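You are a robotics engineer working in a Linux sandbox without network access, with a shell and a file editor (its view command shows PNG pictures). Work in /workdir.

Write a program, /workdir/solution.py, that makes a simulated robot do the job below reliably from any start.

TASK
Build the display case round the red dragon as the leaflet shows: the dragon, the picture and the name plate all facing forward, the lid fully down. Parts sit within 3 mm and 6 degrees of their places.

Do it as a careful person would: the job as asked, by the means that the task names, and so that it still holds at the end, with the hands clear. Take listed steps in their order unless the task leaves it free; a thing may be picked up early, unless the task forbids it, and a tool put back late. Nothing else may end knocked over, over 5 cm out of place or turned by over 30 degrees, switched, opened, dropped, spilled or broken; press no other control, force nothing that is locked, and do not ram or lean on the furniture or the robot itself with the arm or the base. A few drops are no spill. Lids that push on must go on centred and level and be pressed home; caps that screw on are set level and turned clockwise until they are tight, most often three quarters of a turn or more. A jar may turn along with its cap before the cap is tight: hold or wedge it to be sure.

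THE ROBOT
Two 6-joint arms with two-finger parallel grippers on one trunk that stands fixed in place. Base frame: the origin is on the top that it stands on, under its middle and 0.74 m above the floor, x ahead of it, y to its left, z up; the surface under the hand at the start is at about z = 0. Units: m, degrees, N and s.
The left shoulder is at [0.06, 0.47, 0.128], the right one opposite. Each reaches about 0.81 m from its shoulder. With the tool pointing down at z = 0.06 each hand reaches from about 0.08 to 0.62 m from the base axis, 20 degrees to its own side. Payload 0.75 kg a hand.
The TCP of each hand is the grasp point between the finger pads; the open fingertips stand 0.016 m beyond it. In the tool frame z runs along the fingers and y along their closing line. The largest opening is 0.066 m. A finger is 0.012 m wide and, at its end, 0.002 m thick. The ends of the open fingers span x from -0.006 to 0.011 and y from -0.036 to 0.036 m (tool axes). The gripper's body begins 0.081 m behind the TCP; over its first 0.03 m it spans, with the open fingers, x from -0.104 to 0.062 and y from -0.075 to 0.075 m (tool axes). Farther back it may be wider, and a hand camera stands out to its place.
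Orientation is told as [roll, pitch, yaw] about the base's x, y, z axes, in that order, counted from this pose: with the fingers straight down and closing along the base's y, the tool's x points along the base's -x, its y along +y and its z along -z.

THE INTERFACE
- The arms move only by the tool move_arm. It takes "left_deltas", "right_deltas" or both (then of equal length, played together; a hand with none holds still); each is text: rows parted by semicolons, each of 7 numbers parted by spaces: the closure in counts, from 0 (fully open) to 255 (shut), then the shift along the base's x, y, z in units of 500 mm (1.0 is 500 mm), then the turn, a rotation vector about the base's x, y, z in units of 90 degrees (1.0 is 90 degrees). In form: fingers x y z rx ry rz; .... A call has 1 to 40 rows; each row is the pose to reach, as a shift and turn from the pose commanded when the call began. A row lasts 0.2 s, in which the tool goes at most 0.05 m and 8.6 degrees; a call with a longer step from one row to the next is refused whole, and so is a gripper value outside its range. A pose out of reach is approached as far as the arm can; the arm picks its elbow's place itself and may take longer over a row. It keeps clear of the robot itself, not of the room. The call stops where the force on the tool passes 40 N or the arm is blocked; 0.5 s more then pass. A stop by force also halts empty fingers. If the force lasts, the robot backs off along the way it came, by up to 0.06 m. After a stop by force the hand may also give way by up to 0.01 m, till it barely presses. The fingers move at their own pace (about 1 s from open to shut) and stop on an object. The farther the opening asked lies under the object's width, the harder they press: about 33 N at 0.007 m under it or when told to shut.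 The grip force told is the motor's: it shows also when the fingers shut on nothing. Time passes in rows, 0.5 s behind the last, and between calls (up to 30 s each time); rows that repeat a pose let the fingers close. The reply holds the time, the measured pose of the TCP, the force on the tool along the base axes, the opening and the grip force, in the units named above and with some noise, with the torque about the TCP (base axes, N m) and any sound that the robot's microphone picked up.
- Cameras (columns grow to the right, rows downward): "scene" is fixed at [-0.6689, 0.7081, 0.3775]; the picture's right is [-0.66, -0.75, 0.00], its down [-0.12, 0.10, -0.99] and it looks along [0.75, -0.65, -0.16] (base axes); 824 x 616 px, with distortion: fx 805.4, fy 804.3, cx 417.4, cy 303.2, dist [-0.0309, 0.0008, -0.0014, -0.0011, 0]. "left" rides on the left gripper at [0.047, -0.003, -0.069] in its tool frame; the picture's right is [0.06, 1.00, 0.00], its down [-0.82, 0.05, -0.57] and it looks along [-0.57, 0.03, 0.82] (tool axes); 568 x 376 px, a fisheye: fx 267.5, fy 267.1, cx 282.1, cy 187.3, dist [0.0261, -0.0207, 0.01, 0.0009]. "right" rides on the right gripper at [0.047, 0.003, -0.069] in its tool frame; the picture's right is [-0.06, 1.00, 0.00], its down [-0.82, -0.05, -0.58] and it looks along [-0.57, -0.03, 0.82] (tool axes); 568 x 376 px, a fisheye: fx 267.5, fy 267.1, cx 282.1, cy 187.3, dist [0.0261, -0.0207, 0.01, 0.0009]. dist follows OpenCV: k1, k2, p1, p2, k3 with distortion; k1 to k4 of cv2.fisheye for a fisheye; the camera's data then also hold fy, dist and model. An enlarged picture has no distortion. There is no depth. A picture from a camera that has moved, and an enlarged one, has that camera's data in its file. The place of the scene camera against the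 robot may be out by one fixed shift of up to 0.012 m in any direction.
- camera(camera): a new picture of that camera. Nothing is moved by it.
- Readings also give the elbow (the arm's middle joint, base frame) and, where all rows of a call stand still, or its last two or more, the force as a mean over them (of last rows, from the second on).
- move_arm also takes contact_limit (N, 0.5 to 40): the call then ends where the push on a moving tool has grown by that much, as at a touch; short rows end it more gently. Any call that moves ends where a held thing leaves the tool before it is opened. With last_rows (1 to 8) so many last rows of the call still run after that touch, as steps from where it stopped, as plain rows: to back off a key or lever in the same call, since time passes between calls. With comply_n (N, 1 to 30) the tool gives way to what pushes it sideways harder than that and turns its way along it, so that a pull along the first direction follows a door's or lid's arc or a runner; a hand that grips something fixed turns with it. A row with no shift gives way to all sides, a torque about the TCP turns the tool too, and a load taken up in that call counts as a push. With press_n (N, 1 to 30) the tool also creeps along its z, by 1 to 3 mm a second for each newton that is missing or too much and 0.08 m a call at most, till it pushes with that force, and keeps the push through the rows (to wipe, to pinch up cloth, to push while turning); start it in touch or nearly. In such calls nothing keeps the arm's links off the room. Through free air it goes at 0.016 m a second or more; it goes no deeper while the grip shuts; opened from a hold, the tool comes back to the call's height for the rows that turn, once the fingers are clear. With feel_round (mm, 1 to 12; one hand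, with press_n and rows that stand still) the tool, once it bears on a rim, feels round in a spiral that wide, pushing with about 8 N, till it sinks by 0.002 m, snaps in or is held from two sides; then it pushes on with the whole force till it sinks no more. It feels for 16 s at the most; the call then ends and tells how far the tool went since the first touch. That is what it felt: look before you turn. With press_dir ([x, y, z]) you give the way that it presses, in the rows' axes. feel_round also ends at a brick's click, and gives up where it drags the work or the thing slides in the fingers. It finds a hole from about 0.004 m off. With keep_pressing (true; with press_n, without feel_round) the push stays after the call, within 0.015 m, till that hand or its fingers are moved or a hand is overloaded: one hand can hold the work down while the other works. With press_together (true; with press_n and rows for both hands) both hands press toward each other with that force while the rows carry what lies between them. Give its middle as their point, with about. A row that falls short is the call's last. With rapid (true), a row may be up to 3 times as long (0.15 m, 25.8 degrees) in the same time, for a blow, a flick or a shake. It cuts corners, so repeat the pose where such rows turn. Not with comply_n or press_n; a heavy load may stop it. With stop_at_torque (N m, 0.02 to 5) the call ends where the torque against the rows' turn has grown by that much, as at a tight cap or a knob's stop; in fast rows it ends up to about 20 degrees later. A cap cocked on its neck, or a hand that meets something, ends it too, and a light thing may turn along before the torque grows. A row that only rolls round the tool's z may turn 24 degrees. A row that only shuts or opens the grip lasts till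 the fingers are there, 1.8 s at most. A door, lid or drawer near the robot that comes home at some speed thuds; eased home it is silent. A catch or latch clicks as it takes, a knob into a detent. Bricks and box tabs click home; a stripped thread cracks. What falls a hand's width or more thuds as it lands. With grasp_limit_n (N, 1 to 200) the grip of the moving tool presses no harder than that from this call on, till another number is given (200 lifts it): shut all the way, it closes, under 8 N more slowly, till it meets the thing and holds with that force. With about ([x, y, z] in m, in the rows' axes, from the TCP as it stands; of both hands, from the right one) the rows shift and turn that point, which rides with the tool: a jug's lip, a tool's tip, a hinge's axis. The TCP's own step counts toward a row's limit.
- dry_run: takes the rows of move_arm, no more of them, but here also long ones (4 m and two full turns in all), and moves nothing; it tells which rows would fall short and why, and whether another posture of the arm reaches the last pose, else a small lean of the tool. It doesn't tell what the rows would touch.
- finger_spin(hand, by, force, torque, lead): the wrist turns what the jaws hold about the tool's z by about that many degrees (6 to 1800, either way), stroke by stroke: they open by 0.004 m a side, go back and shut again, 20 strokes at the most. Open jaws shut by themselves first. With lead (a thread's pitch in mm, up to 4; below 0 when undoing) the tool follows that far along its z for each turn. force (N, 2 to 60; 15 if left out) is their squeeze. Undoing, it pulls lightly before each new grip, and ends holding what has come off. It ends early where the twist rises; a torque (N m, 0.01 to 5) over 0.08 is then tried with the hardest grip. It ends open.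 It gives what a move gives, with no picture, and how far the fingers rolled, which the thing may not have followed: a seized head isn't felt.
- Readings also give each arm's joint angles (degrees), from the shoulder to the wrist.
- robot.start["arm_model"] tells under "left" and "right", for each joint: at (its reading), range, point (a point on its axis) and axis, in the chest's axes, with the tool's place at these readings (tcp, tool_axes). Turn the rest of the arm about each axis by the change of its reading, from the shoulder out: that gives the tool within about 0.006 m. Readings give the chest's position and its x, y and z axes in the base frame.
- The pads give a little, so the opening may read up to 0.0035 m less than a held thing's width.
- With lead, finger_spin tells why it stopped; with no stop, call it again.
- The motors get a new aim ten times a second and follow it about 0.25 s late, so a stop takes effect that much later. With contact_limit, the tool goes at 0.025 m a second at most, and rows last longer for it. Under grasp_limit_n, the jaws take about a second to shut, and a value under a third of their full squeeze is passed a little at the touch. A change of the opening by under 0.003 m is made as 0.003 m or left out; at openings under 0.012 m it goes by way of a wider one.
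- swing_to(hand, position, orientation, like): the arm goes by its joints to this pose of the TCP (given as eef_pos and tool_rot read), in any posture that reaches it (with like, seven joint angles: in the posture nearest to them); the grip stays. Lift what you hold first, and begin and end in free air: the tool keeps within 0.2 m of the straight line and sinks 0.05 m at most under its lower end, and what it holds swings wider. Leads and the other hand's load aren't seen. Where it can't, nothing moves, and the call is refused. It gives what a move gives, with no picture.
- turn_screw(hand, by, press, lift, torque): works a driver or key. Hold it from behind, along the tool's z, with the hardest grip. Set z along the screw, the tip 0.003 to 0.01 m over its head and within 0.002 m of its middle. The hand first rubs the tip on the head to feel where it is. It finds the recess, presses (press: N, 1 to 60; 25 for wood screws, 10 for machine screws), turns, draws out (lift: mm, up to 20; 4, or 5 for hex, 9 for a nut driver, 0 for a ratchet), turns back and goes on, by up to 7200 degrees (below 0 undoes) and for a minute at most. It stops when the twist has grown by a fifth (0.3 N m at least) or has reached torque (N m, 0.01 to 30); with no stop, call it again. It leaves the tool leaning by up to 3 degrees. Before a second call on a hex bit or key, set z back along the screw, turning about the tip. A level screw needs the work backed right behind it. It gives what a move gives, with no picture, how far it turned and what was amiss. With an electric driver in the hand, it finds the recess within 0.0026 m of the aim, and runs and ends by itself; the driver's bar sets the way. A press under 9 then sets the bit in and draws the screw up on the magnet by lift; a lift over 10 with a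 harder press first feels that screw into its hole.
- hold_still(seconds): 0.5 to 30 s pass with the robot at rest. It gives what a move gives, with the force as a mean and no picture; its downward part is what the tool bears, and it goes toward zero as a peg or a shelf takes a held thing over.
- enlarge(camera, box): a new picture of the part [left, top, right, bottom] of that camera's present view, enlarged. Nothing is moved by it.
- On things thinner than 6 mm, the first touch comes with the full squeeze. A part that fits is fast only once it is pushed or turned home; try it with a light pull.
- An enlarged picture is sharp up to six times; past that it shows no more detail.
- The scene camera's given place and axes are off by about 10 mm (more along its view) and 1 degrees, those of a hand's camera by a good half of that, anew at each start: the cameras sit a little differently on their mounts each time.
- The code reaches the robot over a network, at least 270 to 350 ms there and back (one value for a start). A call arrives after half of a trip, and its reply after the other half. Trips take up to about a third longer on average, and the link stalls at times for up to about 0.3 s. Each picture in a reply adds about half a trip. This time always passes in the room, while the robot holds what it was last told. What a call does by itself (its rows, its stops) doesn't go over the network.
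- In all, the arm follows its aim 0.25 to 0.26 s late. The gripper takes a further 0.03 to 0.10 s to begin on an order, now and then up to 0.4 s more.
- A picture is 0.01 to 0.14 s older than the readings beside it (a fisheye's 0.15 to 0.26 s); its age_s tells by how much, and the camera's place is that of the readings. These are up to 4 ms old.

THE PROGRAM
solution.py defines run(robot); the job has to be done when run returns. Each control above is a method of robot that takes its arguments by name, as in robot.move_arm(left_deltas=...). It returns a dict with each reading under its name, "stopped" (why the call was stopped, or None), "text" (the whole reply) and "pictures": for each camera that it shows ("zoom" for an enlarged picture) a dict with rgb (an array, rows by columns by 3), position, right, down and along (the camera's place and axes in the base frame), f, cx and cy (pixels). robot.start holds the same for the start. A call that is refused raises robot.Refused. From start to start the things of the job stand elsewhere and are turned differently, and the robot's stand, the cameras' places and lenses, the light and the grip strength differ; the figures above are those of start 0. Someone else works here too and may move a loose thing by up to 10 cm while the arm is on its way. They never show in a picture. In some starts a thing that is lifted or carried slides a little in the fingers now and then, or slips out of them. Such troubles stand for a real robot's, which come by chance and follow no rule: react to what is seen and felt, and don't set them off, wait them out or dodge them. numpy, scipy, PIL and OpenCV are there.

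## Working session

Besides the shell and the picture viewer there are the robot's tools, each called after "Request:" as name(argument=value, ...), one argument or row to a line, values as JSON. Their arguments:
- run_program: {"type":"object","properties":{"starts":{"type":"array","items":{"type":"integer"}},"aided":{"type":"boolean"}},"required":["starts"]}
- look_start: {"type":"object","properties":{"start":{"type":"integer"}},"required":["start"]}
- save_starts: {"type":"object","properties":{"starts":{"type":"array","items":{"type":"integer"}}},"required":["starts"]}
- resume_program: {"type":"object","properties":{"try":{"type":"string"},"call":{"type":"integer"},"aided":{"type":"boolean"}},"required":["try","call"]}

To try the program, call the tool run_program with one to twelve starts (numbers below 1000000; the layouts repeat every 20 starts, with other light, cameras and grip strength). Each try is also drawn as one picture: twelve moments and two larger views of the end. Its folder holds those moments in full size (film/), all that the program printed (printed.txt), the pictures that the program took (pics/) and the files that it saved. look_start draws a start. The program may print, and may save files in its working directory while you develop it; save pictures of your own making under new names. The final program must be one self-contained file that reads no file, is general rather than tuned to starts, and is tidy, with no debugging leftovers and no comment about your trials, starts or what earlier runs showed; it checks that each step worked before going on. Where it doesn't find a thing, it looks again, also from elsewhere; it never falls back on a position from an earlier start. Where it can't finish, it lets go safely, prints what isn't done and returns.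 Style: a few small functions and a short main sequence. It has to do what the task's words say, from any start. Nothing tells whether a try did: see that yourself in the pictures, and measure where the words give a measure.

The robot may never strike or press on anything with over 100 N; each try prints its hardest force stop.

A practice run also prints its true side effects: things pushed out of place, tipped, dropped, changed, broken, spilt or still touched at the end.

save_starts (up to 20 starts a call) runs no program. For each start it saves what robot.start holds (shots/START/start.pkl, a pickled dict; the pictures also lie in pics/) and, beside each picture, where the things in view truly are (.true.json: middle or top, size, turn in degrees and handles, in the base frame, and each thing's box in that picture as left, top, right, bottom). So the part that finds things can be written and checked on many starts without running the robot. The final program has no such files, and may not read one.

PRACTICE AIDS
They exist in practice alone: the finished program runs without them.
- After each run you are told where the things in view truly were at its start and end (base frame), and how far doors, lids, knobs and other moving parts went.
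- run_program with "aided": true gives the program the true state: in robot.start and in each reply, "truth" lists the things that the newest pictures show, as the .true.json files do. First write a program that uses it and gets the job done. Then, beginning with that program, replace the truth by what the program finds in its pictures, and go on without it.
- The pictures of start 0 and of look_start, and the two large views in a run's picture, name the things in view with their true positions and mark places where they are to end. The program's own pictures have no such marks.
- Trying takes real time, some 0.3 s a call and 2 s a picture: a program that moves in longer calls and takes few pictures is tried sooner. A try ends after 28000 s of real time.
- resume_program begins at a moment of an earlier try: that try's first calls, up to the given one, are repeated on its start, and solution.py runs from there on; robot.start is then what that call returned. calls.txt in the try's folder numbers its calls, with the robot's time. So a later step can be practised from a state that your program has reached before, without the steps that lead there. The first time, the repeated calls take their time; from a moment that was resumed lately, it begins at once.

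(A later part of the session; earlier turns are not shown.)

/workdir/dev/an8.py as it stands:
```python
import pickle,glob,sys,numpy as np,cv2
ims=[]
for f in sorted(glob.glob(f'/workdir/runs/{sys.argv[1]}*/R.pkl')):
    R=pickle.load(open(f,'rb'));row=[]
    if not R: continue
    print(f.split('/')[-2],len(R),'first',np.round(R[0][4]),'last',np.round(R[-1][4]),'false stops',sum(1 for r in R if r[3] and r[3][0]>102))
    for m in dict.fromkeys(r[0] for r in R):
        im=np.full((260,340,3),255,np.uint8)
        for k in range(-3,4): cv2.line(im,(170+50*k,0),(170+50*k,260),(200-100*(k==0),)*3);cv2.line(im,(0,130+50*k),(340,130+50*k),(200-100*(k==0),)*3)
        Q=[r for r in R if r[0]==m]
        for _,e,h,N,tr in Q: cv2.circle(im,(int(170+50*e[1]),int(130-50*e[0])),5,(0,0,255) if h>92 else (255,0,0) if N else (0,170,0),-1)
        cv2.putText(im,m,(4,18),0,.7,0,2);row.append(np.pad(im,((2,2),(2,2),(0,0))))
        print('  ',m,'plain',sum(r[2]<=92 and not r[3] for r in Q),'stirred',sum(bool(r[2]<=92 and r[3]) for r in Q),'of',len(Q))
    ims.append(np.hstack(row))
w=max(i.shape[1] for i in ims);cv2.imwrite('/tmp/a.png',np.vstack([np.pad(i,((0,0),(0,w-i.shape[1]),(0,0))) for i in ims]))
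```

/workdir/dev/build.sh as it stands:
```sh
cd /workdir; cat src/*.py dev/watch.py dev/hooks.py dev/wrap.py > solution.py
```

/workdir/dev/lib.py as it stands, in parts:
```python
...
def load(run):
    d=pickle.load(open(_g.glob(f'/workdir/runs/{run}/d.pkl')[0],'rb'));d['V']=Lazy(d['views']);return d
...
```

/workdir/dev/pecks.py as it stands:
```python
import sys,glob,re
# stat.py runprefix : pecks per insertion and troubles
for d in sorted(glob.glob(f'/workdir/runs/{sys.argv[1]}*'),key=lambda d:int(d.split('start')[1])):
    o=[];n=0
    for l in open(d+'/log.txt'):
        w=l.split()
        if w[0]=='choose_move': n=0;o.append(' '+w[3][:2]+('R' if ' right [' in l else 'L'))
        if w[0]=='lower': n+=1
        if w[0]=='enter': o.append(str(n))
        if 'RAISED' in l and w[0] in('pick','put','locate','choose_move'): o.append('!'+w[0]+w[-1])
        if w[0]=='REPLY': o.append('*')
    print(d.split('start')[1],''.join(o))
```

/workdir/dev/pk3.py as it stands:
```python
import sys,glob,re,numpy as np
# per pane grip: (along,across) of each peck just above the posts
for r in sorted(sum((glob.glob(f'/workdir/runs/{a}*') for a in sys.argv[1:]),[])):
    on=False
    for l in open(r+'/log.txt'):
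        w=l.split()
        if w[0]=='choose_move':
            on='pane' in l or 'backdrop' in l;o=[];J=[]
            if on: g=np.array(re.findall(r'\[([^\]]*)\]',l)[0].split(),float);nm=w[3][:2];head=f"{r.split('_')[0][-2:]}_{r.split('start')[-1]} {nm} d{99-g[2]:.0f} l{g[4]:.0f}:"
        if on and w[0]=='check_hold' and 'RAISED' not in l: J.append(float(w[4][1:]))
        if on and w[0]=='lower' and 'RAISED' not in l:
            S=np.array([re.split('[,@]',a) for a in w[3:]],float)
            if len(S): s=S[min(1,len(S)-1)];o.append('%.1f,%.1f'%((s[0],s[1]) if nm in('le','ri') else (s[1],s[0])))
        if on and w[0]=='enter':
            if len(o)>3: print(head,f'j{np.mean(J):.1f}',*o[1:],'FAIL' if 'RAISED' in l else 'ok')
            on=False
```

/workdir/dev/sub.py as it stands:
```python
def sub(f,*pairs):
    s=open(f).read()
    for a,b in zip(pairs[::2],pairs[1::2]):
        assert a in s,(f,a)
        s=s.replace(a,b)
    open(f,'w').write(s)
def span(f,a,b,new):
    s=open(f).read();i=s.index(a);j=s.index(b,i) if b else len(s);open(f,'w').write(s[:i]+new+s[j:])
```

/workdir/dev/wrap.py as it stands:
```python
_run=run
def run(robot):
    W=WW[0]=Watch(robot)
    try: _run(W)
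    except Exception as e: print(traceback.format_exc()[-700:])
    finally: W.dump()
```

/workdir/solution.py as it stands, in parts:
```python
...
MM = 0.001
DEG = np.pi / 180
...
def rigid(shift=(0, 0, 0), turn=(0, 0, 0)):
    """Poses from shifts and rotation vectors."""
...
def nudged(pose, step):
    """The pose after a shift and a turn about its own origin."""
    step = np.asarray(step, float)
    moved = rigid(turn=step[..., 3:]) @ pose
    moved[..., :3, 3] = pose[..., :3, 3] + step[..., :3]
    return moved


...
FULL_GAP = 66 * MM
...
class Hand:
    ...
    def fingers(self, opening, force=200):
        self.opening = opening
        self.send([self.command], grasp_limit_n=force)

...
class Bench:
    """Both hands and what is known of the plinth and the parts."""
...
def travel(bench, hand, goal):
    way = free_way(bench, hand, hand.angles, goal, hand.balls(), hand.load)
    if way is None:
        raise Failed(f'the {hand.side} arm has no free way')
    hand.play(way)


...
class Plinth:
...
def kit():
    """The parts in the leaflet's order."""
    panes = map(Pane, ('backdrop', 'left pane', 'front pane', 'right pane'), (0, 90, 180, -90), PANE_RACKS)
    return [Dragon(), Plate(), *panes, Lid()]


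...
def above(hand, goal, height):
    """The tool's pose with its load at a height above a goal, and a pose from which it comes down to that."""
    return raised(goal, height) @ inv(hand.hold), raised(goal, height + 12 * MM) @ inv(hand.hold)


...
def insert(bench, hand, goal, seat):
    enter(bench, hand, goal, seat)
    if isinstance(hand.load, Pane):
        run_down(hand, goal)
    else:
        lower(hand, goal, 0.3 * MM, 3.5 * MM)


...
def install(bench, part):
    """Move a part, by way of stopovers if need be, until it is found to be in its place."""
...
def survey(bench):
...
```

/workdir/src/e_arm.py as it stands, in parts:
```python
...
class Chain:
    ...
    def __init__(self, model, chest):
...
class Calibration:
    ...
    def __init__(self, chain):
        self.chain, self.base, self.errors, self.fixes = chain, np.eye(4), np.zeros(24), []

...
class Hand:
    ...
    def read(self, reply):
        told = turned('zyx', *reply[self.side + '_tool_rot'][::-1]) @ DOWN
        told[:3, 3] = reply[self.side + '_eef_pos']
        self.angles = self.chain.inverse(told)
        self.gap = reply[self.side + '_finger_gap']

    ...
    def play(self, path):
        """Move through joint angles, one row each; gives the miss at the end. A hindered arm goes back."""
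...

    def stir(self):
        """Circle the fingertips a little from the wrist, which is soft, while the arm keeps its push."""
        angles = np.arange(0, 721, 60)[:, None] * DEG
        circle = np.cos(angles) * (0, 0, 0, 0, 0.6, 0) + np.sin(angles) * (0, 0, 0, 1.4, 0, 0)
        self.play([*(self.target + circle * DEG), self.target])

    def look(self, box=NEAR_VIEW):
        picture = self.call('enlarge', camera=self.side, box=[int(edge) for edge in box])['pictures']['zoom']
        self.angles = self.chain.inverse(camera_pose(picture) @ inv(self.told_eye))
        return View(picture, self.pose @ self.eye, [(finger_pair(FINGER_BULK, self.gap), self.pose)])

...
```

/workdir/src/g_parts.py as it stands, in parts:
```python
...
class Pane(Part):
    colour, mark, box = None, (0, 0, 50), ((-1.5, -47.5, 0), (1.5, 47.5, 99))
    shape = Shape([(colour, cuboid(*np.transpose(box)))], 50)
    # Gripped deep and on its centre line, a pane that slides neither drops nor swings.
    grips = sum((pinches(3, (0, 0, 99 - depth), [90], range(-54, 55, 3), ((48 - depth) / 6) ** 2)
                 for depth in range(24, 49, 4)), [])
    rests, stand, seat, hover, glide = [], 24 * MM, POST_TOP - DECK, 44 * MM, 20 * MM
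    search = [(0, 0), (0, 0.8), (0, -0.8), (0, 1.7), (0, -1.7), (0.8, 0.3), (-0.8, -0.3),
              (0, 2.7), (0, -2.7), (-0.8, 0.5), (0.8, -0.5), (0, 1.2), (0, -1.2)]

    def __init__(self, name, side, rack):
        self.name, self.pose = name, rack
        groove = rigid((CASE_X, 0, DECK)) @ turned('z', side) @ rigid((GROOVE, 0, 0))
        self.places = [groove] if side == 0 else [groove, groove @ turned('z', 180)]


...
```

```bash
cd /workdir; python - <<'E'
import sys;sys.path.insert(0,'dev')
from sub import *
span('src/e_arm.py','    def stir(self):','    def look(self','''    def stir(self):
        """Aim round a small circle; the arm is so soft that a load which bears on something is only nudged."""
        angles = np.arange(0, 361, 60) * DEG
        shifts = np.vstack([np.c_[np.cos(angles), np.sin(angles), 0 * angles], (0, 0, 0)]) * 3.7 * MM
        self.play(self.model.angles(rigid(shifts) @ self.aimed))

''')
span('src/g_parts.py','    search = [(0, 0), (0, 0.8)','\n    def __init__(self, name, side','''    search = [(0, 0), (0, 0.9), (0, -0.9), (0.7, 0), (-0.7, 0), (0, 2), (0, -2), (0, 0),
              (0, 3.2), (0, -3.2), (0.7, 1), (-0.7, -1), (0, 4.5), (0, -4.5), (-0.7, 1), (0.7, -1)]
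''')
E
sh dev/build.sh; python -c "import ast;ast.parse(open('solution.py').read())"; python dev/an8.py 051
```

```text
051_start203 48 first [ -0.  -0.  -1.   0.  -4.   0. -90.] last [ -0.   0.  -4.   1.  -4.   0. -90.] false stops 4
   c2 plain 4 stirred 2 of 16
   c35 plain 1 stirred 7 of 16
   fast plain 6 stirred 1 of 16
051_start204 48 first [ -0.  -0.  -1.   0.  -4.   0. -90.] last [  1.  -1.   0.   1.  -4.   0. -90.] false stops 6
   c2 plain 4 stirred 1 of 16
   c35 plain 4 stirred 4 of 16
   fast plain 4 stirred 4 of 16
051_start218 48 first [ -0.  -1.  -0.   0.  -4.   0. -90.] last [  0.   0.  -0.  -0.  -4.   0. -90.] false stops 1
   c2 plain 14 stirred 1 of 16
   c35 plain 14 stirred 2 of 16
   fast plain 14 stirred 0 of 16
```

Request:
run_program(
  starts=[203,204,208,218,1,9,11,105],
  aided=true,
)

```text
start 203: the program ran to its end; ended at 792 s after 498 calls; force stops 0; side effects: none; picture: runs/052_start203/film.png
truly, at the start (base frame, m): dragon figurine middle [0.203, -0.027, 0.049], turned 2.0 degrees; name plate middle [0.254, -0.161, 0.02], turned -117.0 degrees; backdrop panel middle [0.429, 0.18, 0.058], turned -90.0 degrees; acrylic pane middle [0.369, 0.18, 0.058], turned -90.0 degrees; acrylic pane middle [0.309, 0.18, 0.058], turned -90.0 degrees; acrylic pane middle [0.249, 0.18, 0.058], turned -90.0 degrees; case lid middle [0.395, -0.19, 0.025], turned -90.0 degrees; case plinth middle [0.336, -0.005, 0.073], turned -90.0 degrees; work board middle [0.34, -0.005, 0.016], turned -90.0 degrees; display case leaflet middle [0.6, -0.005, 0.133], turned -90.0 degrees
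truly, at the end (base frame, m): dragon figurine middle [0.352, -0.007, 0.075], turned -90.0 degrees; name plate middle [0.274, -0.006, 0.043], turned -90.0 degrees; backdrop panel middle [0.401, -0.006, 0.088], turned -90.0 degrees; acrylic pane middle [0.351, 0.044, 0.088], turned 180.0 degrees; acrylic pane middle [0.301, -0.006, 0.088], turned -90.0 degrees; acrylic pane middle [0.35, -0.056, 0.088], turned 180.0 degrees; case lid middle [0.351, -0.005, 0.147], turned 180.0 degrees
The display case is built.

start 204: the program ran to its end; ended at 832 s after 487 calls; force stops 0; side effects: none; picture: runs/052_start204/film.png
truly, at the start (base frame, m): dragon figurine middle [0.208, -0.172, 0.049], turned 117.0 degrees; name plate middle [0.258, -0.205, 0.02], turned -81.0 degrees; backdrop panel middle [0.429, 0.13, 0.058], turned -90.0 degrees; acrylic pane middle [0.369, 0.13, 0.058], turned -90.0 degrees; acrylic pane middle [0.309, 0.13, 0.058], turned -90.0 degrees; acrylic pane middle [0.249, 0.13, 0.058], turned -90.0 degrees; case lid middle [0.381, -0.267, 0.025], turned -171.0 degrees; case plinth middle [0.336, -0.055, 0.073], turned -90.0 degrees; work board middle [0.34, -0.055, 0.016], turned -90.0 degrees; display case leaflet middle [0.6, -0.058, 0.133], turned -90.0 degrees
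truly, at the end (base frame, m): dragon figurine middle [0.351, -0.057, 0.075], turned -90.0 degrees; name plate middle [0.274, -0.055, 0.043], turned -90.0 degrees; backdrop panel middle [0.4, -0.055, 0.088], turned -90.0 degrees; acrylic pane middle [0.35, -0.005, 0.088], turned 0.0 degrees; acrylic pane middle [0.3, -0.055, 0.088], turned 90.0 degrees; acrylic pane middle [0.35, -0.105, 0.088], turned -180.0 degrees; case lid middle [0.349, -0.055, 0.147], turned 90.0 degrees
The display case is built.

start 208: the program ran to its end; ended at 730 s after 465 calls; force stops 0; side effects: none; picture: runs/052_start208/film.png
truly, at the start (base frame, m): dragon figurine middle [0.207, 0.026, 0.049], turned 119.0 degrees; name plate middle [0.201, -0.093, 0.02], turned 144.0 degrees; backdrop panel middle [0.429, 0.18, 0.058], turned -90.0 degrees; acrylic pane middle [0.369, 0.18, 0.058], turned -90.0 degrees; acrylic pane middle [0.309, 0.18, 0.058], turned -90.0 degrees; acrylic pane middle [0.249, 0.18, 0.058], turned -90.0 degrees; case lid middle [0.411, -0.184, 0.025], turned -77.0 degrees; case plinth middle [0.336, -0.005, 0.073], turned -90.0 degrees; work board middle [0.34, -0.005, 0.016], turned -90.0 degrees; display case leaflet middle [0.6, -0.005, 0.133], turned -90.0 degrees
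truly, at the end (base frame, m): dragon figurine middle [0.351, -0.006, 0.075], turned -89.0 degrees; name plate middle [0.274, -0.006, 0.043], turned -90.0 degrees; backdrop panel middle [0.4, -0.005, 0.088], turned -90.0 degrees; acrylic pane middle [0.351, 0.044, 0.088], turned 180.0 degrees; acrylic pane middle [0.3, -0.006, 0.088], turned -90.0 degrees; acrylic pane middle [0.35, -0.056, 0.088], turned 180.0 degrees; case lid middle [0.35, -0.005, 0.147], turned 90.0 degrees
The display case is built.

start 218: the program ran to its end; ended at 687 s after 469 calls; force stops 0; side effects: none; picture: runs/052_start218/film.png
truly, at the start (base frame, m): dragon figurine middle [0.145, -0.146, 0.049], turned 178.0 degrees; name plate middle [0.116, -0.076, 0.02], turned -38.0 degrees; backdrop panel middle [0.329, 0.18, 0.058], turned -90.0 degrees; acrylic pane middle [0.269, 0.18, 0.058], turned -90.0 degrees; acrylic pane middle [0.209, 0.18, 0.058], turned -90.0 degrees; acrylic pane middle [0.149, 0.18, 0.058], turned -90.0 degrees; case lid middle [0.315, -0.211, 0.025], turned 77.0 degrees; case plinth middle [0.236, -0.005, 0.073], turned -90.0 degrees; display case leaflet middle [0.5, -0.005, 0.133], turned -90.0 degrees; work board middle [0.24, -0.005, 0.016], turned -90.0 degrees
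truly, at the end (base frame, m): dragon figurine middle [0.251, -0.006, 0.075], turned -90.0 degrees; name plate middle [0.174, -0.005, 0.043], turned -90.0 degrees; backdrop panel middle [0.3, -0.006, 0.088], turned -90.0 degrees; acrylic pane middle [0.25, 0.044, 0.088], turned -180.0 degrees; acrylic pane middle [0.2, -0.006, 0.088], turned -90.0 degrees; acrylic pane middle [0.25, -0.056, 0.088], turned -180.0 degrees; case lid middle [0.25, -0.005, 0.147], turned -90.0 degrees
The display case is built.

start 1: the program ran to its end; ended at 840 s after 506 calls; force stops 0; side effects: none; picture: runs/052_start1/film.png
truly, at the start (base frame, m): dragon figurine middle [0.202, -0.053, 0.049], turned -61.0 degrees; name plate middle [0.127, 0.058, 0.008], turned 63.0 degrees; backdrop panel middle [0.379, 0.28, 0.058], turned -90.0 degrees; acrylic pane middle [0.319, 0.28, 0.058], turned -90.0 degrees; acrylic pane middle [0.259, 0.28, 0.058], turned -90.0 degrees; acrylic pane middle [0.199, 0.28, 0.058], turned -90.0 degrees; case lid middle [0.345, -0.09, 0.025], turned -90.0 degrees; case plinth middle [0.286, 0.095, 0.073], turned -90.0 degrees; work board middle [0.29, 0.095, 0.016], turned -90.0 degrees; display case leaflet middle [0.557, 0.113, 0.133], turned -91.0 degrees
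truly, at the end (base frame, m): dragon figurine middle [0.302, 0.093, 0.075], turned -90.0 degrees; name plate middle [0.224, 0.095, 0.043], turned -90.0 degrees; backdrop panel middle [0.35, 0.095, 0.088], turned -90.0 degrees; acrylic pane middle [0.3, 0.145, 0.088], turned 0.0 degrees; acrylic pane middle [0.25, 0.095, 0.088], turned 90.0 degrees; acrylic pane middle [0.3, 0.045, 0.088], turned 180.0 degrees; case lid middle [0.3, 0.095, 0.147], turned 0.0 degrees; case plinth middle [0.286, 0.095, 0.073], turned -90.0 degrees; work board middle [0.29, 0.095, 0.016], turned -90.0 degrees
Trying again: the name plate is no longer where it was.
The display case is built.

start 9: the program ran to its end; ended at 792 s after 505 calls; force stops 0; side effects: none; picture: runs/052_start9/film.png
truly, at the start (base frame, m): dragon figurine middle [0.12, -0.228, 0.049], turned 39.0 degrees; name plate middle [0.29, -0.315, 0.008], turned -155.0 degrees; backdrop panel middle [0.329, 0.18, 0.058], turned -90.0 degrees; acrylic pane middle [0.269, 0.18, 0.058], turned -90.0 degrees; acrylic pane middle [0.209, 0.18, 0.058], turned -90.0 degrees; acrylic pane middle [0.149, 0.18, 0.058], turned -90.0 degrees; case lid middle [0.278, -0.172, 0.025], turned 71.0 degrees; display case leaflet middle [0.495, 0.005, 0.133], turned -89.0 degrees; case plinth middle [0.236, -0.005, 0.073], turned -90.0 degrees; work board middle [0.24, -0.005, 0.016], turned -90.0 degrees
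truly, at the end (base frame, m): dragon figurine middle [0.251, -0.005, 0.075], turned -90.0 degrees; name plate middle [0.174, -0.005, 0.043], turned -90.0 degrees; backdrop panel middle [0.3, -0.005, 0.088], turned -90.0 degrees; acrylic pane middle [0.25, 0.045, 0.088], turned 0.0 degrees; acrylic pane middle [0.2, -0.004, 0.088], turned 90.0 degrees; acrylic pane middle [0.25, -0.055, 0.088], turned -180.0 degrees; case lid middle [0.25, -0.005, 0.147], turned 0.0 degrees
The display case is built.

start 11: the program ran to its end; ended at 996 s after 629 calls; force stops 1, the hardest at 40 N; side effects: none; picture: runs/052_start11/film.png
truly, at the start (base frame, m): dragon figurine middle [0.116, -0.228, 0.049], turned -46.0 degrees; name plate middle [0.081, -0.013, 0.008], turned -117.0 degrees; backdrop panel middle [0.329, 0.18, 0.058], turned -90.0 degrees; acrylic pane middle [0.269, 0.18, 0.058], turned -90.0 degrees; acrylic pane middle [0.209, 0.18, 0.058], turned -90.0 degrees; acrylic pane middle [0.149, 0.18, 0.058], turned -90.0 degrees; case lid middle [0.295, -0.19, 0.025], turned -90.0 degrees; display case leaflet middle [0.503, -0.071, 0.133], turned -89.0 degrees; case plinth middle [0.236, -0.005, 0.073], turned -90.0 degrees; work board middle [0.24, -0.005, 0.016], turned -90.0 degrees
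truly, at the end (base frame, m): dragon figurine middle [0.251, -0.005, 0.075], turned -90.0 degrees; name plate middle [0.174, -0.005, 0.043], turned -90.0 degrees; backdrop panel middle [0.3, -0.004, 0.088], turned -90.0 degrees; acrylic pane middle [0.25, 0.046, 0.088], turned 0.0 degrees; acrylic pane middle [0.2, -0.005, 0.088], turned -90.0 degrees; acrylic pane middle [0.25, -0.055, 0.088], turned 180.0 degrees; case lid middle [0.25, -0.005, 0.147], turned -180.0 degrees
Trying again: the right arm was stopped: stopped in row 1 (right hand): the force on the tool passed its limit at 40 N (the readings are from after the stop); the commanded pose is now the measured one.
The display case is built.

start 105: the program ran to its end; ended at 843 s after 505 calls; force stops 0; side effects: none; picture: runs/052_start105/film.png
truly, at the start (base frame, m): dragon figurine middle [0.29, -0.32, 0.014], turned 174.0 degrees; name plate middle [0.206, -0.162, 0.02], turned -90.0 degrees; backdrop panel middle [0.379, 0.23, 0.058], turned -90.0 degrees; acrylic pane middle [0.319, 0.23, 0.058], turned -90.0 degrees; acrylic pane middle [0.259, 0.23, 0.058], turned -90.0 degrees; acrylic pane middle [0.199, 0.23, 0.058], turned -90.0 degrees; case lid middle [0.345, -0.14, 0.025], turned -90.0 degrees; case plinth middle [0.286, 0.045, 0.073], turned -90.0 degrees; work board middle [0.29, 0.045, 0.016], turned -90.0 degrees; display case leaflet middle [0.55, 0.045, 0.133], turned -90.0 degrees
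truly, at the end (base frame, m): dragon figurine middle [0.3, 0.045, 0.075], turned -90.0 degrees; name plate middle [0.224, 0.045, 0.043], turned -90.0 degrees; backdrop panel middle [0.349, 0.046, 0.088], turned -90.0 degrees; acrylic pane middle [0.299, 0.095, 0.088], turned -180.0 degrees; acrylic pane middle [0.249, 0.046, 0.088], turned 90.0 degrees; acrylic pane middle [0.299, -0.005, 0.088], turned -180.0 degrees; case lid middle [0.299, 0.045, 0.147], turned 90.0 degrees
The display case is built.
```

```bash
cd /workdir; python dev/pecks.py 052; python dev/pk3.py 052; sh dev/lg 052_start11 | grep -n -B14 -A10 "stopped" | cut -c1-220 | head -60
```

```text
1  drL1 naR naR!pick52 naR1 baL2 leL2 frL2 riL2 liL1
9  drR1 naR naR1 baL3 leL2 frL2 riR2 liR1
11  drR3 naR naR!pick53 naR naR2 baL2 leL2 frL3 riR2 liR2
105  drR3 naR1 baL2 leL2 frL2 riL3 liR1
203  drL1 naR2 baL4 leL3 frL4 riR2 liR1
204  drR2 naR1 baL2 leL3 frL3 riR2 liR1
208  drR1 naL1 baL2 leL3 frL3 riR2 liR1
218  drR1 naR2 baL3 leL3 frL3 riR2 liR1
52_203 ba d48 l-27: j0.7 -0.0,0.2 1.5,0.2 -0.0,-0.3 ok
59- H c145 v44 loc1 j0.7 m0.93 at [-115.8 -260.7 31.5 -62.3 -89.7 62.3] tip [1.6 -0.1 13.3] gap 55.1 
60- lower c150 v44 -0.4,0.1,0.2@13.5 -0.1,0.3,0.2@9.7 -0.1,1.0,0.2@6.5 -0.1,1.7,0.2@3.4
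61- put c153 v44
62- inspect c160 v48 name plate True [-127 -260 12] m0.60 [-115 -258.8 10 0.6 -86.7 -0.3] 
63- locate c160 v48 name plate [-115 -258.8 10 0.6 -86.7 -0.3]
64- inspect c164 v50 plinth True [10 0 36] m0.60 [0 0.1 -0 -0 -0 0 ] 
65- locate c164 v50 plinth [0 0.1 -0 -0 -0 0 ]
66- choose_move c164 v50 name plate right [-0.8 0 10.9 0 50 0 ] 0.056 [-115 -240 8 0 0 150] 0.0
67- travel c166 v50 [-1 1 -0]
68- L c167 v51 loc1 j0.9 m0.66 [-114.8 -258.8 11.1 11.6 -89.2 -11.4] 
69- settle -0.2,-0.2,0.4
70- L c170 v52 loc1 j0.4 m0.66 [-114.8 -258.8 11.2 14.8 -89.5 -14.6] 
71- settle -0.7,0.3,1.3 -1.3,-0.3,1.4 -2.1,1.2,1.5 -0.3,1.3,1.1
72- L c179 v53 loc0 j0.5 m0.66 [-114.8 -258.8 11.3 7.8 -89.6 -7.6] 
73: pick RAISED Failed('the right arm was stopped: stopped in row 1 (right hand): the force on the tool passed its limit at 40 N (the readings are from after the stop); the commanded pose is now the measured one') call 1
74- inspect c189 v57 name plate True [-127 -259 11] m0.70 [-114.9 -262.7 9.6 -0.4 -82 -1.2] 
75- locate c189 v57 name plate [-114.9 -262.7 9.6 -0.4 -82 -1.2]
76- inspect c193 v59 plinth True [10 0 36] m0.62 [-0 -0 -0 0 -0 -0] 
77- locate c193 v59 plinth [-0 -0 -0 0 -0 -0]
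78- choose_move c193 v59 name plate right [-0.8 0 10.9 0 50 0 ] 0.056 [-105 -160 8 0 0 180] 0.0
79- travel c194 v59 [1 3 -2]
80- L c195 v60 loc1 j1.1 m0.69 [-114.8 -262.6 11.1 -3.2 -89.1 1.7] 
81- settle -1.8,2.0,-0.3 -0.6,-0.3,-1.1
82- L c200 v61 loc0 j0.6 m0.63 [-114.8 -262.6 11.3 14.3 -89.5 -15.9] 
83- settle -0.5,0.9,1.1 -2.4,1.5,1.2 -0.3,0.9,1.6
```

```bash
cd /workdir; cat > dev/exp9.py <<'E'
_put0=put
DROPPED=[]
def put(bench,hand,goal,seat):
    if isinstance(hand.load,Plate) and seat and len(DROPPED)<1:
        rng=np.random.default_rng()
        s=np.r_[rng.uniform(-8,12),rng.uniform(-25,25),0]*MM
        DROPPED.append(s)
        try: travel(bench,hand,above(hand,rigid(s)@goal,seat+hand.load.hover+10*MM)[0])
        except Failed: travel(bench,hand,above(hand,goal,seat+hand.load.hover+10*MM)[0])
        hand.fingers(min(hand.gap+8*MM,FULL_GAP));hand.fingers(0);print('dropped',s/MM)
    _put0(bench,hand,goal,seat)
def run(robot):
    bench=Bench(robot,Plinth(),kit());survey(bench)
    try:
        for part in bench.parts[:2]: install(bench,part)
        print('OK')
    except Failed as e: print('FAILED',e)
E
cat src/*.py dev/watch.py dev/hooks.py dev/exp9.py dev/wrap.py > solution.py
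```

```text
(no output)
```

Request:
run_program(
  starts=[3,7,10,13,14,18],
  aided=true,
)

```text
start 3: the program ran to its end; ended at 426 s after 253 calls; force stops 0; side effects: none; picture: runs/053_start3/film.png
truly, at the start (base frame, m): dragon figurine middle [0.203, -0.027, 0.049], turned 2.0 degrees; name plate middle [0.254, -0.161, 0.02], turned -117.0 degrees; backdrop panel middle [0.429, 0.18, 0.058], turned -90.0 degrees; acrylic pane middle [0.369, 0.18, 0.058], turned -90.0 degrees; acrylic pane middle [0.309, 0.18, 0.058], turned -90.0 degrees; acrylic pane middle [0.249, 0.18, 0.058], turned -90.0 degrees; case lid middle [0.395, -0.19, 0.025], turned -90.0 degrees; case plinth middle [0.336, -0.005, 0.073], turned -90.0 degrees; work board middle [0.34, -0.005, 0.016], turned -90.0 degrees; display case leaflet middle [0.6, -0.005, 0.133], turned -90.0 degrees
truly, at the end (base frame, m): dragon figurine middle [0.351, -0.006, 0.075], turned -90.0 degrees; name plate middle [0.293, -0.005, 0.05], turned -91.0 degrees; backdrop panel middle [0.429, 0.18, 0.058], turned -90.0 degrees; acrylic pane middle [0.369, 0.18, 0.058], turned -90.0 degrees; acrylic pane middle [0.309, 0.18, 0.058], turned -90.0 degrees; acrylic pane middle [0.249, 0.18, 0.058], turned -90.0 degrees; case lid middle [0.395, -0.19, 0.025], turned -90.0 degrees; case plinth middle [0.336, -0.005, 0.073], turned -90.0 degrees; work board middle [0.34, -0.005, 0.016], turned -90.0 degrees; display case leaflet middle [0.6, -0.005, 0.133], turned -90.0 degrees
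dropped [ 6.86 -7.51  0.  ]
Trying again: the name plate is not in the fingers.
Trying again: the name plate is no longer where it was.
FAILED the name plate was not found

start 7: the program ran to its end; ended at 399 s after 213 calls; force stops 0; side effects: none; picture: runs/053_start7/film.png
truly, at the start (base frame, m): dragon figurine middle [0.167, -0.288, 0.049], turned -11.0 degrees; name plate middle [0.218, -0.201, 0.02], turned -174.0 degrees; backdrop panel middle [0.379, 0.08, 0.058], turned -90.0 degrees; acrylic pane middle [0.319, 0.08, 0.058], turned -90.0 degrees; acrylic pane middle [0.259, 0.08, 0.058], turned -90.0 degrees; acrylic pane middle [0.199, 0.08, 0.058], turned -90.0 degrees; case lid middle [0.366, -0.327, 0.025], turned -168.0 degrees; case plinth middle [0.286, -0.105, 0.073], turned -90.0 degrees; work board middle [0.29, -0.105, 0.016], turned -90.0 degrees; display case leaflet middle [0.556, -0.116, 0.133], turned -91.0 degrees
truly, at the end (base frame, m): dragon figurine middle [0.301, -0.105, 0.075], turned -90.0 degrees; name plate middle [0.224, -0.105, 0.043], turned -90.0 degrees; backdrop panel middle [0.379, 0.08, 0.058], turned -90.0 degrees; acrylic pane middle [0.319, 0.08, 0.058], turned -90.0 degrees; acrylic pane middle [0.259, 0.08, 0.058], turned -90.0 degrees; acrylic pane middle [0.199, 0.08, 0.058], turned -90.0 degrees; case lid middle [0.366, -0.327, 0.025], turned -168.0 degrees; case plinth middle [0.286, -0.105, 0.073], turned -90.0 degrees; work board middle [0.29, -0.105, 0.016], turned -90.0 degrees; display case leaflet middle [0.556, -0.116, 0.133], turned -91.0 degrees
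dropped [ 9.47 18.7   0.  ]
Trying again: the name plate is not in the fingers.
OK

start 10: the program ran to its end; ended at 450 s after 187 calls; force stops 0; side effects: none; picture: runs/053_start10/film.png
truly, at the start (base frame, m): dragon figurine middle [0.233, -0.068, 0.049], turned -117.0 degrees; name plate middle [0.423, -0.232, 0.02], turned 170.0 degrees; backdrop panel middle [0.429, 0.23, 0.058], turned -90.0 degrees; acrylic pane middle [0.369, 0.23, 0.058], turned -90.0 degrees; acrylic pane middle [0.309, 0.23, 0.058], turned -90.0 degrees; acrylic pane middle [0.249, 0.23, 0.058], turned -90.0 degrees; case lid middle [0.403, -0.123, 0.025], turned -13.0 degrees; case plinth middle [0.336, 0.045, 0.073], turned -90.0 degrees; work board middle [0.34, 0.045, 0.016], turned -90.0 degrees; display case leaflet middle [0.6, 0.045, 0.133], turned -90.0 degrees
truly, at the end (base frame, m): dragon figurine middle [0.351, 0.044, 0.075], turned -90.0 degrees; name plate middle [0.222, 0.066, 0.012], turned -88.0 degrees; backdrop panel middle [0.429, 0.23, 0.058], turned -90.0 degrees; acrylic pane middle [0.369, 0.23, 0.058], turned -90.0 degrees; acrylic pane middle [0.309, 0.23, 0.058], turned -90.0 degrees; acrylic pane middle [0.249, 0.23, 0.058], turned -90.0 degrees; case lid middle [0.403, -0.123, 0.025], turned -13.0 degrees; case plinth middle [0.336, 0.045, 0.073], turned -90.0 degrees; work board middle [0.34, 0.045, 0.016], turned -90.0 degrees; display case leaflet middle [0.6, 0.045, 0.133], turned -90.0 degrees
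dropped [-6.11 24.82  0.  ]
Trying again: the name plate is not in the fingers.
Trying again: no hand can move the name plate from where it is.
Trying again: no hand can move the name plate from where it is.
Trying again: no hand can move the name plate from where it is.
Trying again: no hand can move the name plate from where it is.
FAILED no hand can move the name plate from where it is

start 13: the program ran to its end; ended at 765 s after 389 calls; force stops 0; side effects: none; picture: runs/053_start13/film.png
truly, at the start (base frame, m): dragon figurine middle [0.119, -0.12, 0.049], turned 177.0 degrees; name plate middle [0.319, -0.27, 0.02], turned -156.0 degrees; backdrop panel middle [0.329, 0.18, 0.058], turned -90.0 degrees; acrylic pane middle [0.269, 0.18, 0.058], turned -90.0 degrees; acrylic pane middle [0.209, 0.18, 0.058], turned -90.0 degrees; acrylic pane middle [0.149, 0.18, 0.058], turned -90.0 degrees; case lid middle [0.311, -0.155, 0.025], turned -179.0 degrees; case plinth middle [0.236, -0.005, 0.073], turned -90.0 degrees; display case leaflet middle [0.501, 0.038, 0.133], turned -91.0 degrees; work board middle [0.24, -0.005, 0.016], turned -90.0 degrees
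truly, at the end (base frame, m): dragon figurine middle [0.252, -0.005, 0.075], turned -90.0 degrees; name plate middle [0.174, -0.004, 0.043], turned -90.0 degrees; backdrop panel middle [0.331, 0.18, 0.058], turned -90.0 degrees; acrylic pane middle [0.271, 0.18, 0.058], turned -90.0 degrees; acrylic pane middle [0.211, 0.18, 0.058], turned -90.0 degrees; acrylic pane middle [0.151, 0.18, 0.058], turned -90.0 degrees; case lid middle [0.311, -0.155, 0.025], turned -179.0 degrees; case plinth middle [0.236, -0.005, 0.073], turned -90.0 degrees; work board middle [0.24, -0.005, 0.016], turned -90.0 degrees; display case leaflet middle [0.501, 0.038, 0.133], turned -91.0 degrees
dropped [-4.93  5.85  0.  ]
Trying again: the name plate is not in the fingers.
Trying again: the name plate is no longer where it was.
OK

start 14: the program ran to its end; ended at 578 s after 304 calls; force stops 0; side effects: none; picture: runs/053_start14/film.png
truly, at the start (base frame, m): dragon figurine middle [0.328, -0.284, 0.049], turned -107.0 degrees; name plate middle [0.134, -0.223, 0.02], turned -150.0 degrees; backdrop panel middle [0.329, 0.18, 0.058], turned -90.0 degrees; acrylic pane middle [0.269, 0.18, 0.058], turned -90.0 degrees; acrylic pane middle [0.209, 0.18, 0.058], turned -90.0 degrees; acrylic pane middle [0.149, 0.18, 0.058], turned -90.0 degrees; case lid middle [0.271, -0.165, 0.025], turned 88.0 degrees; display case leaflet middle [0.505, 0.043, 0.133], turned -89.0 degrees; case plinth middle [0.236, -0.005, 0.073], turned -90.0 degrees; work board middle [0.24, -0.005, 0.016], turned -90.0 degrees
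truly, at the end (base frame, m): dragon figurine middle [0.251, -0.006, 0.075], turned -90.0 degrees; name plate middle [0.174, -0.005, 0.043], turned -90.0 degrees; backdrop panel middle [0.331, 0.18, 0.058], turned -90.0 degrees; acrylic pane middle [0.271, 0.18, 0.058], turned -90.0 degrees; acrylic pane middle [0.211, 0.18, 0.058], turned -90.0 degrees; acrylic pane middle [0.151, 0.18, 0.058], turned -90.0 degrees; case lid middle [0.271, -0.165, 0.025], turned 88.0 degrees; case plinth middle [0.236, -0.005, 0.073], turned -90.0 degrees; work board middle [0.24, -0.005, 0.016], turned -90.0 degrees; display case leaflet middle [0.505, 0.043, 0.133], turned -89.0 degrees
dropped [ 8.46 20.89  0.  ]
Trying again: the name plate is not in the fingers.
Trying again: the name plate is not in the fingers.
Trying again: the right arm was stopped: stopped in row 6 (right hand): the held thing left the tool; the commanded pose is now the measured one.
Trying again: the right arm was stopped: stopped in row 34 (right hand): the held thing left the tool; the commanded pose is now the measured one.
OK

start 18: the program ran to its end; ended at 315 s after 196 calls; force stops 0; side effects: none; picture: runs/053_start18/film.png
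truly, at the start (base frame, m): dragon figurine middle [0.145, -0.146, 0.049], turned 178.0 degrees; name plate middle [0.116, -0.076, 0.02], turned -38.0 degrees; backdrop panel middle [0.329, 0.18, 0.058], turned -90.0 degrees; acrylic pane middle [0.269, 0.18, 0.058], turned -90.0 degrees; acrylic pane middle [0.209, 0.18, 0.058], turned -90.0 degrees; acrylic pane middle [0.149, 0.18, 0.058], turned -90.0 degrees; case lid middle [0.315, -0.211, 0.025], turned 77.0 degrees; case plinth middle [0.236, -0.005, 0.073], turned -90.0 degrees; display case leaflet middle [0.5, -0.005, 0.133], turned -90.0 degrees; work board middle [0.24, -0.005, 0.016], turned -90.0 degrees
truly, at the end (base frame, m): dragon figurine middle [0.251, -0.005, 0.075], turned -90.0 degrees; name plate middle [0.174, -0.005, 0.043], turned -89.0 degrees; backdrop panel middle [0.329, 0.18, 0.058], turned -90.0 degrees; acrylic pane middle [0.269, 0.18, 0.058], turned -90.0 degrees; acrylic pane middle [0.209, 0.18, 0.058], turned -90.0 degrees; acrylic pane middle [0.149, 0.18, 0.058], turned -90.0 degrees; case lid middle [0.315, -0.211, 0.025], turned 77.0 degrees; case plinth middle [0.236, -0.005, 0.073], turned -90.0 degrees; work board middle [0.24, -0.005, 0.016], turned -90.0 degrees; display case leaflet middle [0.5, -0.005, 0.133], turned -90.0 degrees
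dropped [ 1.85 22.47  0.  ]
Trying again: the name plate is not in the fingers.
OK
```

```bash
cd /workdir; sh dev/lg 053_start3 | sed -n '/put RAISED\|not in the fingers/,$p' | cut -c1-170 | head -60; echo; sh dev/lg 053_start10 | sed -n '/not in the fingers/,$p' | cut -c1-170 | head -12
```

```text
 H RAISED Failed('the name plate is not in the fingers') call 119 v 50
 put RAISED Failed('the name plate is not in the fingers') call 119 v 50
 inspect c131 v56 name plate True [-86 -156 20] m0.82 [-58.9 -8.6 37.8 0.4 -0.6 179.5] 
 locate c131 v56 name plate [-58.9 -8.6 37.8 -0.4 0.6 -0.5]
 inspect c135 v58 plinth True [10 -0 36] m0.52 [-0 0.1 -0 -0 -0 -0 ] 
 locate c135 v58 plinth [-0 0.1 -0 -0 -0 -0 ]
 choose_move c135 v58 name plate right [0.9 0 11 0 -60 0 ] 0.056 [-66 0.1 31 -0 -0 -0 ] 0.007
 travel c136 v58 [-1 0 2]
 L c137 v59 loc1 j0.8 m0.78 [-58.7 -8.6 38 -0 0.2 -0.6] 
 settle -0.0,-0.5,1.4 0.7,0.7,1.9 -0.0,0.2,-0.2
 L c144 v60 loc1 j0.5 m0.79 [-58.8 -8.5 38 0 0.5 -0.6] 
 settle 0.4,-0.4,0.7
 L RAISED Failed('the name plate is no longer where it was') call 147 v 61
 pick RAISED Failed('the name plate is no longer where it was') call 147 v 61
 inspect c154 v65 name plate True [-59 -9 50] m0.76 [-58.4 -8.5 37.9 0.1 -1 -0.4] 
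 locate c154 v65 name plate [-58.4 -8.5 37.9 0.1 -1 -0.4]
 inspect c158 v67 plinth True [10 0 36] m0.52 [-0.1 0.1 -0 -0 -0 -0.1] 
 locate c158 v67 plinth [-0.1 0.1 -0 -0 -0 -0.1]
 choose_move c158 v67 name plate right [0.9 0 11 0 -60 0 ] 0.056 [-66.1 0.2 31 -0 -0 -0.1] 0.007
 travel c159 v67 [-3 0 0]
 L c160 v68 loc1 j2.3 m0.72 [-58.5 -8.4 37.7 0.1 -0.7 -0.4] 
 settle -0.7,-0.9,-0.2
 L c163 v69 loc1 j0.5 m0.72 [-58.6 -8.5 38.1 0.1 -0.8 -0.4] 
 settle -0.1,0.3,-0.5
 L c166 v70 loc1 j8.2 m0.63 [-58.4 -8.5 37.9 0.1 -1 -0.4] 
 H c169 v71 loc1 j4.4 m0.84 at [-71.6 -7.2 54.6 0.5 2.5 0.1] tip [2.8 -0.1 10.5] gap 55.1 
 pick c169 v71
 travel c170 v71 [-1 1 -1]
 H c171 v72 loc0 j0.2 m0.84 at [-67.3 1.3 61.1 0.2 -1.2 -0.4] tip [3.7 -0.3 10.3] gap 55.1 
 headroom c171 v72 0
 settle -1.7,-0.4,-2.2 0.2,-0.3,-0.2
 H c177 v73 loc1 j4.1 m0.83 at [-69.3 0.3 44.6 0.2 -0.1 0.3] tip [3.8 -0.4 10.3] gap 55.1 
 track_plinth c177 v73 m0.31 [-0.1 0.1 -0.1]
 settle 0.7,1.3,0.6 -0.6,-0.1,-0.7
 lower c185 v73 0.0,0.5,-0.1@10.2 0.6,0.8,-0.1@8.3 0.3,0.3,-0.1@3.6 0.3,0.9,-0.1@2.0
 enter c185 v73
 lower c186 v73 1.2,1.4,-0.0@0.2
 put c188 v73
 inspect RAISED Failed('the name plate shows no lettering') call 204 v 83
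 inspect c211 v87 name plate False [-48 1 20] m0.00 [-26.1 1.6 11.5 0 -45 0 ] 
 inspect c221 v93 name plate False [-35 -1 20] m0.00 [-28.3 -0.9 11.5 0 -45 0 ] 
 travel c228 v97 [0 -0 -2]
 inspect RAISED Failed('the name plate shows no lettering') call 250 v 111
 locate RAISED Failed('the name plate was not found') call 253 v 113

 H RAISED Failed('the name plate is not in the fingers') call 121 v 46
 put RAISED Failed('the name plate is not in the fingers') call 121 v 46
 inspect c130 v50 name plate True [83 -277 20] m0.30 [76.9 -290.3 4.8 -176.3 81.9 -86.5] 
 locate c130 v50 name plate [76.9 -290.3 4.8 -176.3 81.9 -86.5]
 travel c131 v50 [-1 -0 -2]
 inspect c135 v52 plinth True [10 0 36] m0.58 [-0 0.2 -0 -0 -0 0 ] 
 locate c135 v52 plinth [-0 0.2 -0 -0 -0 0 ]
 choose_move RAISED Failed('no hand can move the name plate from where it is') call 135 v 52
 travel c136 v52 [-2 -1 -2]
 inspect c143 v56 name plate True [77 -278 3] m0.42 [77.1 -290.2 3.3 -174.9 75.5 -85.6] 
 locate c143 v56 name plate [77.5 -266.9 -2.7 -5.1 -75.5 94.4]
 travel c144 v56 [-1 1 -1]
```

```bash
cd /workdir; cat dev/show.py; python dev/show.py 053_start3 4 0.6 61 70 71 73 76 77 79 81; cp /tmp/a.png /tmp/b.png; python dev/show.py 053_start10 4 0.6 47 48 49 50
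```

```text
exec(open('/workdir/dev/lib.py').read())
# show.py run cols scale idx...
V=load(sys.argv[1])['V'];ims=[];K={p.name:p for p in kit()+[Plinth()]};Pane.shape=Shape([("dark",cuboid(*np.transpose(Pane.box)))],1)
for k in sys.argv[4:]:
    if 'start' in k: V=load(k)['V'];continue
    v=V[int(k)];im=(255*(v.rgb/255.)**.75).astype(np.uint8)
    if 'ppose' in v.i:
        for x,y in v.project(K[v.i['part']].shape.edges(v,v.i['ppose'],True,v.hiders+([] if v.i["part"]=="plinth" else [(Plinth.shape,np.eye(4))]))[0]).round().astype(int): im[y:y+2,x:x+2]=(0,255,0)
    if v.i['side']=='scene': im=np.ascontiguousarray(im[24:592,128:696])
    cv2.putText(im,f"{k} {v.i.get('tag')}",(5,20),0,.7,(255,0,255),2);ims.append(im)
save(ims,int(sys.argv[2]),scale=float(sys.argv[3]))
```

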